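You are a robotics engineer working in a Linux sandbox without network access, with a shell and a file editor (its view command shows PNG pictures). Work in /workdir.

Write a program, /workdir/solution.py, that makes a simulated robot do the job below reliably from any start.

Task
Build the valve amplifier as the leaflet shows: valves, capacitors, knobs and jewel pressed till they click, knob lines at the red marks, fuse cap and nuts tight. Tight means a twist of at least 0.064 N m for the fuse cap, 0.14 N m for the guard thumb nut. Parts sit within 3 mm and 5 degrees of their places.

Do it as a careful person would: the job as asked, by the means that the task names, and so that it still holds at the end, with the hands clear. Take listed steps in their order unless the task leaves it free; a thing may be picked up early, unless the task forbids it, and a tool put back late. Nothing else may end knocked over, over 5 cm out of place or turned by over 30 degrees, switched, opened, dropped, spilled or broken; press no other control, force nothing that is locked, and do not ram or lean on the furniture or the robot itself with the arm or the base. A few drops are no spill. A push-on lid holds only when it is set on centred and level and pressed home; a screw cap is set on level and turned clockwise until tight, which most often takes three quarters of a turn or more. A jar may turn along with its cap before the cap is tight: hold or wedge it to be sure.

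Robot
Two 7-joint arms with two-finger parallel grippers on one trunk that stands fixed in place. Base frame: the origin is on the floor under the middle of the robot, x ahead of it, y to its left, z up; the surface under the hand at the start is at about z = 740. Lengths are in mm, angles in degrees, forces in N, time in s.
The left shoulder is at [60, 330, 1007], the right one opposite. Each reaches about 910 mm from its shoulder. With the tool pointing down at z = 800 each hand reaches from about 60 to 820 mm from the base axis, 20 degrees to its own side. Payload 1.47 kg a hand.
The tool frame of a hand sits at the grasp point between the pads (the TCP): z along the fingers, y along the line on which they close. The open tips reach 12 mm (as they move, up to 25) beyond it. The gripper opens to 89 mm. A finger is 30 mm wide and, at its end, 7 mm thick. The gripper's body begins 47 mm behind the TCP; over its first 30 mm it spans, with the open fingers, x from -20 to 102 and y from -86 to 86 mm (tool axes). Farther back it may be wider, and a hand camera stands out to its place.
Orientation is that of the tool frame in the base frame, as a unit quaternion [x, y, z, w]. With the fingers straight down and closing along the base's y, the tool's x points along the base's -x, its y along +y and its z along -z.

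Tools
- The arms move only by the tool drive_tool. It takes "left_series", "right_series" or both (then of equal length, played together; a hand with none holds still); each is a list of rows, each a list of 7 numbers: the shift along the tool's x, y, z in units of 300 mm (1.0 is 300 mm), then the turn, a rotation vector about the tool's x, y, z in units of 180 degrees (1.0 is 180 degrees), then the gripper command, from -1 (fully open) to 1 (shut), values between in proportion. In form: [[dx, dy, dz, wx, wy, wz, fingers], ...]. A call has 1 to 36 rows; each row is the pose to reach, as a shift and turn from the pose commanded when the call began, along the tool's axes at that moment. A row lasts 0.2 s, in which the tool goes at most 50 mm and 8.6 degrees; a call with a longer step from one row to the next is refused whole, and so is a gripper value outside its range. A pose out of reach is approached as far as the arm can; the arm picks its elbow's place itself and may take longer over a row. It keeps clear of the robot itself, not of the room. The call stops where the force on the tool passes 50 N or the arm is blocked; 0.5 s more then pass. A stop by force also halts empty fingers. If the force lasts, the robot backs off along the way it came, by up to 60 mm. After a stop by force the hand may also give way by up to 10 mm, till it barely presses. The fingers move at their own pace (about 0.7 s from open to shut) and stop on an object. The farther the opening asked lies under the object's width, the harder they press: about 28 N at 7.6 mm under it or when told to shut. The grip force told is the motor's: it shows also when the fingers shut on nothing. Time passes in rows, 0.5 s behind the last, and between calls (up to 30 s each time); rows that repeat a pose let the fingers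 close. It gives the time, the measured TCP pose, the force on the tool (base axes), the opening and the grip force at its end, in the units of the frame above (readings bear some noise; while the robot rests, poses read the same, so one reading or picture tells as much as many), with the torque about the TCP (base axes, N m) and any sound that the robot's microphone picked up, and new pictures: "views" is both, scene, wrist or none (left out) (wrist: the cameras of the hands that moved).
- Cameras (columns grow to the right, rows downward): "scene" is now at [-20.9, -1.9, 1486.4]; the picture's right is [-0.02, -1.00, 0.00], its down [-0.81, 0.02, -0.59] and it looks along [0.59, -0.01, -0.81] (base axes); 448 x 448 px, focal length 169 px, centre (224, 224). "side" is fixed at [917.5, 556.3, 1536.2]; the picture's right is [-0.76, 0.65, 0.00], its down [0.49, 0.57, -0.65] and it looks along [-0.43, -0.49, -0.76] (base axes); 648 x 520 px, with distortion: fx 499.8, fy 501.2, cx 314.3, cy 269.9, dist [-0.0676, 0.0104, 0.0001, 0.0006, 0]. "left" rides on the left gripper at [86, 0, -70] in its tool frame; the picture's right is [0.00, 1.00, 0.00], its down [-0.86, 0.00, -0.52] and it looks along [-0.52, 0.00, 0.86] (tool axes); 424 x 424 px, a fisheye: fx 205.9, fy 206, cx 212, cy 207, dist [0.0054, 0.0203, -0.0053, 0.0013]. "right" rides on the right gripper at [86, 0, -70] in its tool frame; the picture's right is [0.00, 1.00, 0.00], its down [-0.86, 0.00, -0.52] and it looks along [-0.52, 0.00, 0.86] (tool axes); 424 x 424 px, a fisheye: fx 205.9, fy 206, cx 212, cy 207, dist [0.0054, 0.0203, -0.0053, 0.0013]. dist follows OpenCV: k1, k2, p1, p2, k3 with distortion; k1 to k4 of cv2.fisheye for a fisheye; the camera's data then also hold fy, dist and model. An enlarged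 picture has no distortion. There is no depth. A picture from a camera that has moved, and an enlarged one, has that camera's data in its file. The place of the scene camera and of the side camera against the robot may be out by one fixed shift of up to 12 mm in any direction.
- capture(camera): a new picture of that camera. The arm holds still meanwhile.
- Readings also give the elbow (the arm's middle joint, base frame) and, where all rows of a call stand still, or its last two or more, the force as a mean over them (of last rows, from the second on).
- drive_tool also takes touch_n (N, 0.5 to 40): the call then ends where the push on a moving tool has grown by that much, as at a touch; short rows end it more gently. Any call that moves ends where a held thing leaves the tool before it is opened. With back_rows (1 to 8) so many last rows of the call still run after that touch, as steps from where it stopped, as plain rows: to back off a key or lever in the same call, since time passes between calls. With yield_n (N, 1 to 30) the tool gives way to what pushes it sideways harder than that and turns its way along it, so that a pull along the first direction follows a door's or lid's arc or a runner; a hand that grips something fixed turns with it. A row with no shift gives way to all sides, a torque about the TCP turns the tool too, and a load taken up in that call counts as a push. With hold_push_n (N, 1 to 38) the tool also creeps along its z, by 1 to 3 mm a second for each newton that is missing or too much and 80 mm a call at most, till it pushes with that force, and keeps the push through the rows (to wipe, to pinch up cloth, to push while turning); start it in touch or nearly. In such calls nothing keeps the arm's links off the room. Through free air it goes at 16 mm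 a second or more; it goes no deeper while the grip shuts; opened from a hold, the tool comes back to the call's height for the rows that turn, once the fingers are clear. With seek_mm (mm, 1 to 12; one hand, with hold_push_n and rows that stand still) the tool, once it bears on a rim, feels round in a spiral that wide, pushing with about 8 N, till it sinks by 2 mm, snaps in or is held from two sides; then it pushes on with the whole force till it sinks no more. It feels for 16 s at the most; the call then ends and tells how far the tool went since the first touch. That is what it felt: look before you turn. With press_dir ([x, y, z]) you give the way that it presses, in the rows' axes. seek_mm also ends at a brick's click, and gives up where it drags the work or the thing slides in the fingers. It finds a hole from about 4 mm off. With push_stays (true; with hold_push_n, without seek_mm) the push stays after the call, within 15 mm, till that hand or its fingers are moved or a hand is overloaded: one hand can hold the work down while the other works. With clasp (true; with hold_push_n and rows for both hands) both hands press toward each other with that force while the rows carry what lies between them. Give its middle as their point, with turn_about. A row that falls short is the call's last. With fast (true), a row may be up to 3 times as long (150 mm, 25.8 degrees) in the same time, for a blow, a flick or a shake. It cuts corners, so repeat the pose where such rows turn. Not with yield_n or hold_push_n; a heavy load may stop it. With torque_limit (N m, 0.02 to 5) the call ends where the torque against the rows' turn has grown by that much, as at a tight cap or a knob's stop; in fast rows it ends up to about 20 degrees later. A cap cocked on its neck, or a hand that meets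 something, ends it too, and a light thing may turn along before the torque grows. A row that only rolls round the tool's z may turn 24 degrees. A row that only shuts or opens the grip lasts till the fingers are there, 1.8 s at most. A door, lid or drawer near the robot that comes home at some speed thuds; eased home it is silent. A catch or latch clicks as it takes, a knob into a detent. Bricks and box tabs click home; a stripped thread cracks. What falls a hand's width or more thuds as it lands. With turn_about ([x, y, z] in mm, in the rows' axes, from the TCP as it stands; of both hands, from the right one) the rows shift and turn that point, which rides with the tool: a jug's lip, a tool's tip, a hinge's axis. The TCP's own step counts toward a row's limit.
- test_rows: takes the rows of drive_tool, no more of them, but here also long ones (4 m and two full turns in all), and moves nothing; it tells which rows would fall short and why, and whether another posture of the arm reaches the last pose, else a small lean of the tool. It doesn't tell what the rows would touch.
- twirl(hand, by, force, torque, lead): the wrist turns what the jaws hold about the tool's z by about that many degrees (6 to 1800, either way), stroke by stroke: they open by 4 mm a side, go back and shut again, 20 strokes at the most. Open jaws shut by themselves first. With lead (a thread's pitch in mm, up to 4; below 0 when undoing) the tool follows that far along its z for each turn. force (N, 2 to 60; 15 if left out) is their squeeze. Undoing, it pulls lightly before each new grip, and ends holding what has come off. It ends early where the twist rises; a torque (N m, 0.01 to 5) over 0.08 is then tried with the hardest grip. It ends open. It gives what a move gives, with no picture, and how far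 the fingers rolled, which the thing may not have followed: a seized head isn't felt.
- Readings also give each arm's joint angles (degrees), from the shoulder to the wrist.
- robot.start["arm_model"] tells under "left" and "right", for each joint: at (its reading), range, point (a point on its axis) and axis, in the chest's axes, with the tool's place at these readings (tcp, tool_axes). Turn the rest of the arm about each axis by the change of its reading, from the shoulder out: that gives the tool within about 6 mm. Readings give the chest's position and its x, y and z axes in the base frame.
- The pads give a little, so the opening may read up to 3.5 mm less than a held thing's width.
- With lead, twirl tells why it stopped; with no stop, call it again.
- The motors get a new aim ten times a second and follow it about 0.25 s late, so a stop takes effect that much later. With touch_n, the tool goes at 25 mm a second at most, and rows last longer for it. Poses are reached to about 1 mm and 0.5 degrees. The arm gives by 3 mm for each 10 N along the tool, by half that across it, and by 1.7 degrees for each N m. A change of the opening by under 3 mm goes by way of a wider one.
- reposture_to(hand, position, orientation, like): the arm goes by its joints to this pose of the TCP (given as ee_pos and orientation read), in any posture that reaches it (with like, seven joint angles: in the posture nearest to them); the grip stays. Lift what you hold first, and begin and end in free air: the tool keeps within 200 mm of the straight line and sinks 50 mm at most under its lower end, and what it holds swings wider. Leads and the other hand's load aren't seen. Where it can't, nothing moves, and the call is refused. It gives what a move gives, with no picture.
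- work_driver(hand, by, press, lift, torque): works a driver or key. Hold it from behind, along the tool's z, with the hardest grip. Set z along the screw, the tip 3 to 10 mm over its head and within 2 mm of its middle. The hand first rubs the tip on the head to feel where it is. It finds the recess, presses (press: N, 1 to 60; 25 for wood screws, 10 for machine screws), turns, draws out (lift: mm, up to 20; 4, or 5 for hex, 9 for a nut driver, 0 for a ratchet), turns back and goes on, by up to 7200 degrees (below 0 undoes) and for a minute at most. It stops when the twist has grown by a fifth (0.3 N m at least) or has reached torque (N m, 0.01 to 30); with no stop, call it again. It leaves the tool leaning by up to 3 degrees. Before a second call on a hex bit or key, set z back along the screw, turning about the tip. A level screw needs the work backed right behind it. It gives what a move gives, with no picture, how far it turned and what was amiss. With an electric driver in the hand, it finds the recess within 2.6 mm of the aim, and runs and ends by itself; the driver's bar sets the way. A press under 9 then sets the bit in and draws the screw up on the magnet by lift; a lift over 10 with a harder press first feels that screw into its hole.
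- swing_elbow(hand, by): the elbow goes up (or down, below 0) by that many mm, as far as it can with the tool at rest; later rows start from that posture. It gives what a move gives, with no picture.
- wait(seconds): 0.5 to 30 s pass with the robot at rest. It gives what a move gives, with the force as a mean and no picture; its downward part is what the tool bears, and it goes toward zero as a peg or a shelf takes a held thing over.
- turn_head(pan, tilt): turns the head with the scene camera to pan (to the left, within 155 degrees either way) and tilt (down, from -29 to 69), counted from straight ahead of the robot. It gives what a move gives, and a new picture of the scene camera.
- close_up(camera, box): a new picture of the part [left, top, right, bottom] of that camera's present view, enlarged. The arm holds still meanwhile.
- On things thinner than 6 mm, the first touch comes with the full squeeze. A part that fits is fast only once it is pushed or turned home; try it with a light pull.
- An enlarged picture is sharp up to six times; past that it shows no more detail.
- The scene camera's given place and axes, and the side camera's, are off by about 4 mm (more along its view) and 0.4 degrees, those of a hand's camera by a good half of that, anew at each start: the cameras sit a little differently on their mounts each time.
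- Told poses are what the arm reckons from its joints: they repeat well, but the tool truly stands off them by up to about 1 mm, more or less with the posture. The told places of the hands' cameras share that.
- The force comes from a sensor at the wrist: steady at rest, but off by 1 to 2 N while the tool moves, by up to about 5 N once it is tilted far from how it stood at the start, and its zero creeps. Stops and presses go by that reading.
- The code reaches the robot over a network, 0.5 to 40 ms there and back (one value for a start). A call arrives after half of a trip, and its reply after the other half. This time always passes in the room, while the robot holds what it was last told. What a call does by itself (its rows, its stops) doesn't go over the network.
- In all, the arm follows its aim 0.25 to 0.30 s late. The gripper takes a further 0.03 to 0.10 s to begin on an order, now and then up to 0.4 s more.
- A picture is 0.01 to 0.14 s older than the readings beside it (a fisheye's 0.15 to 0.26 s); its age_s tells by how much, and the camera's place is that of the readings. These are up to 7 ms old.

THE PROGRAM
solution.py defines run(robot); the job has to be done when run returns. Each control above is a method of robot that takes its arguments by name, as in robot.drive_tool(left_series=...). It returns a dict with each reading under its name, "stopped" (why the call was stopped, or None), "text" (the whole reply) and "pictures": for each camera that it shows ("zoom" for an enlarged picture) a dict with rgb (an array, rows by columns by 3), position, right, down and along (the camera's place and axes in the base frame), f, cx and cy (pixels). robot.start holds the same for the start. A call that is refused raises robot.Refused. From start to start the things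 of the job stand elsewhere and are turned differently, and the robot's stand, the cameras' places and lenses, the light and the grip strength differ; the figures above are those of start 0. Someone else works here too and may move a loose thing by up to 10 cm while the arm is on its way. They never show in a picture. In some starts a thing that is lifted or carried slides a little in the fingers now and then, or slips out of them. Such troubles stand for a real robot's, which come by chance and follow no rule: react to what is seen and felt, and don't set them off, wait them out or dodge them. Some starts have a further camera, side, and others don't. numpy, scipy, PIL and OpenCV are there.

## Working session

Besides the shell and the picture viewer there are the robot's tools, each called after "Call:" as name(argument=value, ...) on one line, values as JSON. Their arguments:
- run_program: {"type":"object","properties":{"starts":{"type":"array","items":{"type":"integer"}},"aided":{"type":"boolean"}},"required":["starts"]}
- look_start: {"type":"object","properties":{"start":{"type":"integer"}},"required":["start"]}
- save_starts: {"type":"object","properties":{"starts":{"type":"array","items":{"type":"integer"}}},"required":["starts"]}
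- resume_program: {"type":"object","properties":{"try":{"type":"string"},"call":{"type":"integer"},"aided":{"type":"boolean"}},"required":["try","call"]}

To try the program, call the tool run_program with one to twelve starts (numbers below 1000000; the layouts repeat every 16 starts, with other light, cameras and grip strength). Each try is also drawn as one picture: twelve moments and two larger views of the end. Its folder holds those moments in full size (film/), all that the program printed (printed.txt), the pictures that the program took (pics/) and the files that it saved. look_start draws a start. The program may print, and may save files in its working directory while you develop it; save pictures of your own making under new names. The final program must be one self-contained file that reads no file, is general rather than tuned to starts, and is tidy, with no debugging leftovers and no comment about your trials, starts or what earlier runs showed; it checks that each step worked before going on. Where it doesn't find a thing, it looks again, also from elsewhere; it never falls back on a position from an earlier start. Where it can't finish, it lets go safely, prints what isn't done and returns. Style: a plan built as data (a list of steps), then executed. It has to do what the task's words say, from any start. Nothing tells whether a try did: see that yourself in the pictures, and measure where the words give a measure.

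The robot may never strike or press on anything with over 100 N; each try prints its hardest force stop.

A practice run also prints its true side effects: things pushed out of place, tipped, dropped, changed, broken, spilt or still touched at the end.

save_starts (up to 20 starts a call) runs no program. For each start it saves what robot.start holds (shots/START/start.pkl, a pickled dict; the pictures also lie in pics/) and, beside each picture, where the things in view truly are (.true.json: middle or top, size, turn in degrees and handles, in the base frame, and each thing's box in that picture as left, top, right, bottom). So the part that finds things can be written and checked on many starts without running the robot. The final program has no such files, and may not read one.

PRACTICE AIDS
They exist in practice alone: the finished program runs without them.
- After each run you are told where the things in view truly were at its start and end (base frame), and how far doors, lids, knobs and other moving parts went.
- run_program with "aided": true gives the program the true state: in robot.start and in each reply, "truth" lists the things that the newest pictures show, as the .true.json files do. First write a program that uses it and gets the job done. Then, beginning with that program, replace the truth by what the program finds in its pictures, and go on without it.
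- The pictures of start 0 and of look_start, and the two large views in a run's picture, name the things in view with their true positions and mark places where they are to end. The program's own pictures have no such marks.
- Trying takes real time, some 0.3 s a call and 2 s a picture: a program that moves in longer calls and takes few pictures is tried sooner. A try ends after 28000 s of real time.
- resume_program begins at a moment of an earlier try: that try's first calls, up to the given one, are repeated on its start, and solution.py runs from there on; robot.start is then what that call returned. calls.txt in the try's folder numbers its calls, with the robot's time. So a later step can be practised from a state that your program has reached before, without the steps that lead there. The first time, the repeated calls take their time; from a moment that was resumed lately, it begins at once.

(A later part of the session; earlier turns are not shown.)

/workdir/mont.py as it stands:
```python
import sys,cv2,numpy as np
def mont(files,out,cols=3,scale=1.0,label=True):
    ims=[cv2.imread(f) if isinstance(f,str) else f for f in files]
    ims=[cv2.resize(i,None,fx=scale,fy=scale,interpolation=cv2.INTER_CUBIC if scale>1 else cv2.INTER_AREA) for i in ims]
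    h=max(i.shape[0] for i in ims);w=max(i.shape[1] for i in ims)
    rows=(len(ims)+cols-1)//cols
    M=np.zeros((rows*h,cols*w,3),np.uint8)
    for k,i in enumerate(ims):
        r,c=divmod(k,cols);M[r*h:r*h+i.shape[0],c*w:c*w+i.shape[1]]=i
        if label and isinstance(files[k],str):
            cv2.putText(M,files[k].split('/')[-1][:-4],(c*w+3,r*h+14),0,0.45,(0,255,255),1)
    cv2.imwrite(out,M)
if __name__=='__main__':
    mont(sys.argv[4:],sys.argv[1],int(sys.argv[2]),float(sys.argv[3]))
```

```bash
cd /workdir; D=$(ls -d runs/* | tail -1); cut -c1-200 $D/log.txt; python3 - <<EOF
import pickle,cv2,numpy as np
from mont import mont
S,T=pickle.load(open('$D/shots.pkl','rb'))
mont([s['pic']['rgb'][:,:,::-1].copy() for s in S],'v/a.png',8,0.45)
EOF
```

```text
left 2.6 err [ 0.  -0.1  0. ] [-0.25  0.07 -0.04] q [  42.1  -41.3  -38.8  129.4  -24.7   85.6 -146.9] roll -172 spare 264 None
[  18.   -32.7  -23.   130.5  -12.6   80.5 -159.5]
right 15.4 err [-0.3  0.6  0.2] [-0.21  0.15 -0.08] q [  16.   -32.4  -21.7  130.5  -11.3   80.4 -160.8] roll 172 spare 264 None
[   1.8  -30.2  -11.   130.7   -5.4   79.3 -166.8]
right 23.5 err [ 0.06  0.9  -0.31] [-0.25 -0.15  0.05] q [-24.7 -38.5  13.6 160.4  29.6  29.8 -33.9] roll 13 spare 415 None
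right 26.3 err [-0.14 -0.1   1.39] [ 0.22 -0.15  0.06] q [-27.1 -39.3  63.1 143.8  31.1  32.6  14.9] roll -38 spare 333 None
right 28.9 err [-0.04 -0.3   1.59] [0.   0.32 0.  ] q [-111.2  -36.6  122.7   96.5   31.1   34.5    3.9] roll -23 spare 132 None
right 31.8 err [-0.44 -0.3  -0.71] [-0.11 -0.15 -0.03] q [-139.4  -23.6  128.8  107.2   40.3   31.2  -33.2] roll 6 spare 175 None
right 34.8 err [ 0.1 -0.2 -0.4] [0.23 0.   0.  ] q [-139.2   40.9  141.7  129.7  -23.9   85.    12.3] roll 12 spare 264 None
left 41.8 err [-0.44  0.5  -0.21] [0.16 0.32 0.28] q [-15.4 -33.4  -7.4 157.9  16.3  27.1 -35.5] roll -23 spare 396 None
left 44.6 err [ 1.16 -0.5  -0.31] [ 0.03 -0.15 -0.11] q [-13.9 -34.1  44.5 151.3  17.1  27.7  17.8] roll 30 spare 366 None
left 47.5 err [ 0.36  1.4  -0.41] [ 0.14 -0.04 -0.08] q [-30.4  31.3  56.2  99.6 -54.9  41.7  51.2] roll 18 spare 152 None
left 50.3 err [-0.34 -0.1   0.39] [-0.11 -0.04 -0.03] q [-67.7  34.2  64.9 104.4 -42.9  33.8  15.1] roll -13 spare 165 None
left 53.3 err [ 0.4 -0.5 -0.6] [ 0.23  0.11 -0.11] q [-132.    44.7  138.2  129.3  -28.2   87.5   17. ] roll -12 spare 264 None
```

View /workdir/v/a.png

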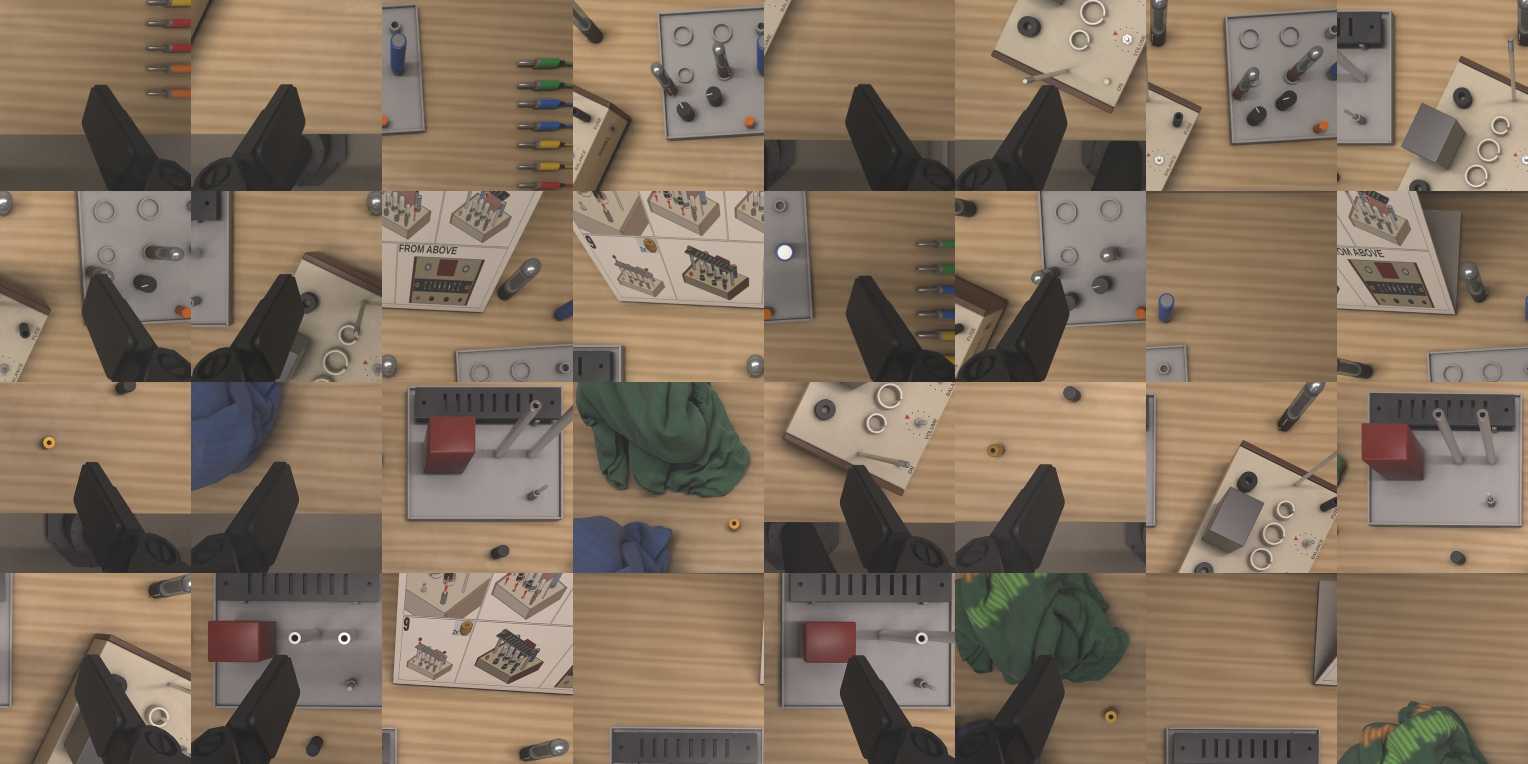

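```bash
cd /workdir && ls -la . src dev runs && cat mk.sh && cat src/a_geometry.py
```

```text
.:
total 68
drwxr-xr-x 10 agent agent  4096 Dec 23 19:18 .
drwxr-xr-x 22 root  root   4096 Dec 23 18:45 ..
drwxr-xr-x  2 agent agent  4096 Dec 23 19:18 __pycache__
drwxr-xr-x  2 agent agent  4096 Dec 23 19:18 dev
-rwxr-xr-x  1 agent agent    83 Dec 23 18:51 mk.sh
-rw-r--r--  1 agent agent   765 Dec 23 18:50 mont.py
drwxr-xr-x  2 agent agent  4096 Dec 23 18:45 pics
drwxr-xr-x 11 agent agent  4096 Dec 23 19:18 runs
drwxr-xr-x 18 agent agent  4096 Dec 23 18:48 shots
-rw-r--r--  1 agent agent 10002 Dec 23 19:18 solution.py
drwxr-xr-x  2 agent agent  4096 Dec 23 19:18 src
drwxr-xr-x  3 agent agent  4096 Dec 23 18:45 start0
-rw-r--r--  1 agent agent   596 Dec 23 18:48 tools_dump.py
drwxr-xr-x  2 agent agent  4096 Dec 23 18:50 v

dev:
total 29568
drwxr-xr-x  2 agent agent     4096 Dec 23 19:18 .
drwxr-xr-x 10 agent agent     4096 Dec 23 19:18 ..
-rw-r--r--  1 agent agent     5419 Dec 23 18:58 ba.py
-rw-r--r--  1 agent agent 30217147 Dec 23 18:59 ba_views.pkl
-rw-r--r--  1 agent agent      174 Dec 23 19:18 debug.py
-rw-r--r--  1 agent agent     1399 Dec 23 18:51 e1.py
-rw-r--r--  1 agent agent     1574 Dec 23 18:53 e2.py
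-rw-r--r--  1 agent agent     1610 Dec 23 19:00 e3.py
-rw-r--r--  1 agent agent     1355 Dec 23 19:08 e4.py
-rw-r--r--  1 agent agent     1220 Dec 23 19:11 e5.py
-rw-r--r--  1 agent agent      574 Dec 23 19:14 e6.py
-rw-r--r--  1 agent agent     1341 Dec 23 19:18 e7.py
-rw-r--r--  1 agent agent     5574 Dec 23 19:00 lib0.py

runs:
total 44
drwxr-xr-x 11 agent agent 4096 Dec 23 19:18 .
drwxr-xr-x 10 agent agent 4096 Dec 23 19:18 ..
drwxr-xr-x  4 agent agent 4096 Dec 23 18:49 002_start0
drwxr-xr-x  4 agent agent 4096 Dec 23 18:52 003_start0
drwxr-xr-x  4 agent agent 4096 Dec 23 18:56 004_start0
drwxr-xr-x  4 agent agent 4096 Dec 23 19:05 005_start0
drwxr-xr-x  4 agent agent 4096 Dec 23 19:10 006_start0
drwxr-xr-x  4 agent agent 4096 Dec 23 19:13 007_start0
drwxr-xr-x  4 agent agent 4096 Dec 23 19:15 008_start3
drwxr-xr-x  4 agent agent 4096 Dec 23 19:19 009_start17
drwxr-xr-x  4 agent agent 4096 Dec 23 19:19 009_start20

src:
total 20
drwxr-xr-x  2 agent agent 4096 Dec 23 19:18 .
drwxr-xr-x 10 agent agent 4096 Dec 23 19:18 ..
-rw-r--r--  1 agent agent 1991 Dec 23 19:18 a_geometry.py
-rw-r--r--  1 agent agent 6496 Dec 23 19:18 b_hand.py
#!/bin/bash
cd /workdir; cat "$@" > solution.py; python3 -m py_compile solution.py
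"""Builds the valve amplifier of the leaflet, part by part.

Lengths are in mm, angles in degrees, forces in N. Poses are 4 x 4 matrices in the base frame.
A part's own frame has its origin in the middle of its foot and z along its axis.
"""
from dataclasses import dataclass, field
from itertools import product

import cv2
import numpy as np
from scipy.spatial.transform import Rotation

TABLE = 740.0
UP = np.array([0.0, 0.0, 1.0])


class Trouble(Exception):
    """A step did not work."""


# ---------------------------------------------------------------- geometry

def wrap(angle):
    return (angle + 180.0) % 360.0 - 180.0


def unit(v):
    v = np.asarray(v, float)
    return v / np.maximum(np.linalg.norm(v, axis=-1, keepdims=True), 1e-9)


def bearing(v):
    return np.degrees(np.arctan2(v[1], v[0]))


def heading(angle):
    a = np.radians(angle)
    return np.stack([np.cos(a), np.sin(a), np.zeros_like(a, float)], -1)


def shift(x=0.0, y=0.0, z=0.0):
    pose = np.eye(4)
    pose[:3, 3] = x, y, z
    return pose


def turn(x=0.0, y=0.0, z=0.0):
    """The turn by this rotation vector."""
    pose = np.eye(4)
    pose[:3, :3] = cv2.Rodrigues(np.radians([x, y, z]))[0]
    return pose


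def turn_of(pose):
    return Rotation.from_matrix(pose[:3, :3]).as_rotvec(degrees=True)


def inverse(pose):
    return np.linalg.inv(pose)


def apply(pose, points):
    return np.asarray(points, float) @ pose[:3, :3].T + pose[:3, 3]


def standing(x, y, z, yaw=0.0):
    return shift(x, y, z) @ turn(z=yaw)


def yaw_of(pose):
    """The bearing of a pose's x axis, also when it leans about its y axis."""
    y = pose[:3, 1]
    return bearing(np.cross(y, UP if pose[2, 2] > 0 else -UP))


def tilt_of(pose):
    return np.degrees(np.arccos(np.clip(pose[2, 2], -1, 1)))


def downward(place, yaw, lean=0.0):
    """A tool pose with the camera toward yaw and the fingers leant that way from straight down."""
    return shift(*place) @ turn(z=yaw) @ turn(x=180) @ turn(y=lean)
```

```bash
cd /workdir && cat src/b_hand.py && cat dev/debug.py && cat dev/e7.py
```

```text
# ---------------------------------------------------------------- hands

OPEN = 89.0
CAMERA_MOUNT = shift(86, 0, -70) @ turn(y=-31.15) @ turn(z=90)
FISHEYE_F, FISHEYE_CENTRE, FISHEYE_K = 205.9, (212.0, 207.0), (0.0054, 0.0203, -0.0053, 0.0013)


def tip_reach(width):
    """How far the finger tips stand beyond the TCP at this opening."""
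    return np.sqrt(55.0 ** 2 - (width / 2 - 9) ** 2) - 29.9


def gripper_boxes(width):
    """Fingers, knuckles, body and camera as boxes (x0, x1, y0, y1, z0, z1) in the tool frame."""
    tip, inner = tip_reach(width), width / 2
    finger = [(16, inner, inner + 7, tip - 10, tip), (16, inner, inner + 14, tip - 46, tip - 10),
              (14, inner, inner + 25, tip - 56, tip - 46), (10, inner, inner + 40, tip - 66, tip - 56),
              (8, inner, min(inner + 51, 86), tip - 95, tip - 66)]
    boxes = [(-x, x, *sorted((s * y0, s * y1)), z0, z1) for x, y0, y1, z0, z1 in finger for s in (-1, 1)]
    return boxes + [(-23, 23, -52, 52, -80, -47), (-37, 37, -52, 52, -153, -80), (-60, -30, -22, 22, -120, -84),
                    (74, 110, -13, 13, -100, -66), (37, 80, -6, 6, -130, -90), (-45, 45, -45, 45, -200, -153)]


class Hand:
    """One arm with its gripper and camera."""

    def __init__(self, robot, readings, side):
        self.robot, self.readings, self.side = robot, readings, side
        self.sign = 1 if side == 'left' else -1
        self.shoulder = np.array(robot.start['arm_model'][side]['point'][0]) + robot.start['chest position']
        self.camera = CAMERA_MOUNT.copy()
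        self.opening = OPEN
        self.sounds = ''

    def read(self, name):
        return np.array(self.readings[f'{self.side}_{name}'], float)

    @property
    def pose(self):
        pose = shift(*self.read('ee_pos'))
        pose[:3, :3] = Rotation.from_quat(self.read('orientation')).as_matrix()
        return pose

    @property
    def place(self):
        return self.read('ee_pos')

    @property
    def width(self):
        return float(self.read('grip_width'))

    def call(self, control, **arguments):
        reply = getattr(self.robot, control)(**arguments)
        self.readings.update(reply)
        self.sounds += ' '.join(line for line in reply['text'].splitlines() if line.startswith('heard'))
        return reply

    def wrist(self, pose):
        """Where the wrist's centre lies at this tool pose."""
        axis = pose[:3, 2]
        flange = pose[:3, 3] - 247 * axis
        out = flange - self.shoulder
        return flange - 76 * unit(out - axis * (out @ axis))

    def spare_reach(self, pose):
        return 648.5 - np.linalg.norm(self.wrist(pose) - self.shoulder)

    def roll(self, pose):
        """About what the last joint reads at this tool pose, counted counterclockwise from above."""
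        axis = pose[:3, 2]
        out = pose[:3, 3] - 247 * axis - self.wrist(pose)
        return np.degrees(np.arctan2(-np.cross(out, pose[:3, 0]) @ axis, out @ pose[:3, 0]))

    def rows(self, steps):
        fingers = 1 - 2 * min(max(self.opening, 0.0), OPEN) / OPEN
        return [[*map(float, step[:3, 3] / 300), *map(float, turn_of(step) / 180), fingers] for step in steps]

    def drive(self, steps, **options):
        """Plays poses given in the tool's frame. Tells why it stopped, if it did."""
        return self.call('drive_tool', **{self.side + '_series': self.rows(steps)}, **options)['stopped']

    def follow(self, poses, **options):
        """Plays poses given in the base frame."""
        for first in range(0, len(poses), 20):
            here = inverse(self.pose)
            stopped = self.drive([here @ pose for pose in poses[first:first + 20]], **options)
            if stopped:
                return stopped
        return None

    def line(self, start, goal, step=45.0, spin=None):
        """Poses along a straight line. With spin the tool turns that far about the vertical on its way."""
        spin = 0.0 if spin is None else spin
        rest = turn_of(inverse(start) @ turn(z=-spin) @ goal)
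        way = goal[:3, 3] - start[:3, 3]
        count = int(max(np.linalg.norm(way) / step, (abs(spin) + np.linalg.norm(rest)) / 7.5)) + 1
        poses = []
        for part in np.arange(1, count + 1) / count:
            pose = turn(z=spin * part) @ start @ turn(*(rest * part))
            pose[:3, 3] = start[:3, 3] + way * part
            poses.append(pose)
        return poses

    def move(self, goal, step=45.0, rest=0, **options):
        return self.follow(self.line(self.pose, goal, step) + [goal] * rest, **options)

    def nudge(self, way, step=10.0, rest=0, **options):
        """Shifts the tool's aim by this much in the base frame; also of use while the tool bears on something."""
        local = self.pose[:3, :3].T @ np.asarray(way, float)
        count = min(int(np.ceil(np.linalg.norm(local) / step - 1e-6)), 36 - rest) or 1
        steps = [shift(*(local * k / count)) for k in range(1, count + 1)]
        return self.drive(steps + steps[-1:] * rest, **options)

    def set_opening(self, opening):
        self.opening = opening
        return self.drive([np.eye(4)] * 2)

    def spin_to(self, goal):
        """The turn about the vertical to this pose, the way round that the last joint allows."""
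        here = self.pose
        short = wrap(yaw_of(goal) - yaw_of(here))
        swing = wrap(bearing(goal[:3, 3] - self.shoulder) - bearing(here[:3, 3] - self.shoulder))
        joint = self.sign * self.read('joint angles')[6] - swing
        return min((short, short - 360, short + 360), key=lambda spin: abs(joint + spin))

    def raise_elbow(self):
        self.call('swing_elbow', hand=self.side, by=150)

    def picture(self, middle, radius):
        """An enlarged picture of the ball of this radius round a point, or None if that is out of view."""
        pose = self.pose
        ray = apply(inverse(pose @ self.camera), middle)
        if ray[2] < 0.5 * np.linalg.norm(ray):
            return None
        off_axis = np.arccos(ray[2] / np.linalg.norm(ray))
        bent = off_axis * (1 + sum(k * off_axis ** (2 * n + 2) for n, k in enumerate(FISHEYE_K)))
        centre = FISHEYE_CENTRE + FISHEYE_F * bent * unit(ray[:2])
        half = max(FISHEYE_F * np.arctan(radius / np.linalg.norm(ray)), 35.0)
        centre = np.clip(centre, half, 424 - half)
        reply = self.robot.close_up(camera=self.side, box=[int(round(v)) for v in (*(centre - half), *(centre + half))])
        return View(self, reply['pictures']['zoom'], pose)



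import time, pickle
np.set_printoptions(precision=2, suppress=True, linewidth=200)
def log(*a):
    with open('log.txt','a') as f: f.write(' '.join(str(x) for x in a)+'\n')
SH=[]
class View:
    def __init__(s,hand,pic,pose):
        SH.append(dict(pic=pic,pose=pose,side=hand.side,width=hand.width,tag=TAG[0]))
TAG=['']
def go(h,goal):
    st=h.follow(h.line(h.pose,goal,spin=h.spin_to(goal))+[goal]*3)
    log(h.side,h.readings['clock'],'err',h.place-goal[:3,3],turn_of(inverse(goal)@h.pose),'q',h.read('joint angles'),'roll',round(h.roll(goal)),'spare',round(h.spare_reach(goal)),st)
def station(h,x,y,z,yaw,lean):
    pose=downward((0,0,0),yaw,lean);pose[:3,3]=np.array([x,y,z])-apply(pose,CAMERA_MOUNT[:3,3]);return pose
def run(robot):
    rd=dict(robot.start);L,R=Hand(robot,rd,'left'),Hand(robot,rd,'right');truth={}
    def note():
        for t in robot.capture(camera=h.side).get('truth',[]): truth[(t['name'],tuple(t['centre']))]=t
    for h in (L,R):
        go(h,downward((380,h.sign*400,1050),180-h.sign*-20));h.raise_elbow();log(h.read('joint angles'))
    for h in (R,L):
        for x,y in ((470,430),(480,120),(740,130),(740,420)):
            TAG[0]='survey'
            go(h,station(h,x,h.sign*y+30,1075,0,31));c=(h.pose@h.camera)[:3,3]
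            for dx,dy in product((-55,165),(-120,120)):
                h.picture(np.array([c[0]+dx,c[1]+dy,TABLE]),135)
            note()
        go(h,downward((380,h.sign*400,1050),0,0))
    pickle.dump((SH,list(truth.values())),open('shots.pkl','wb'))
```

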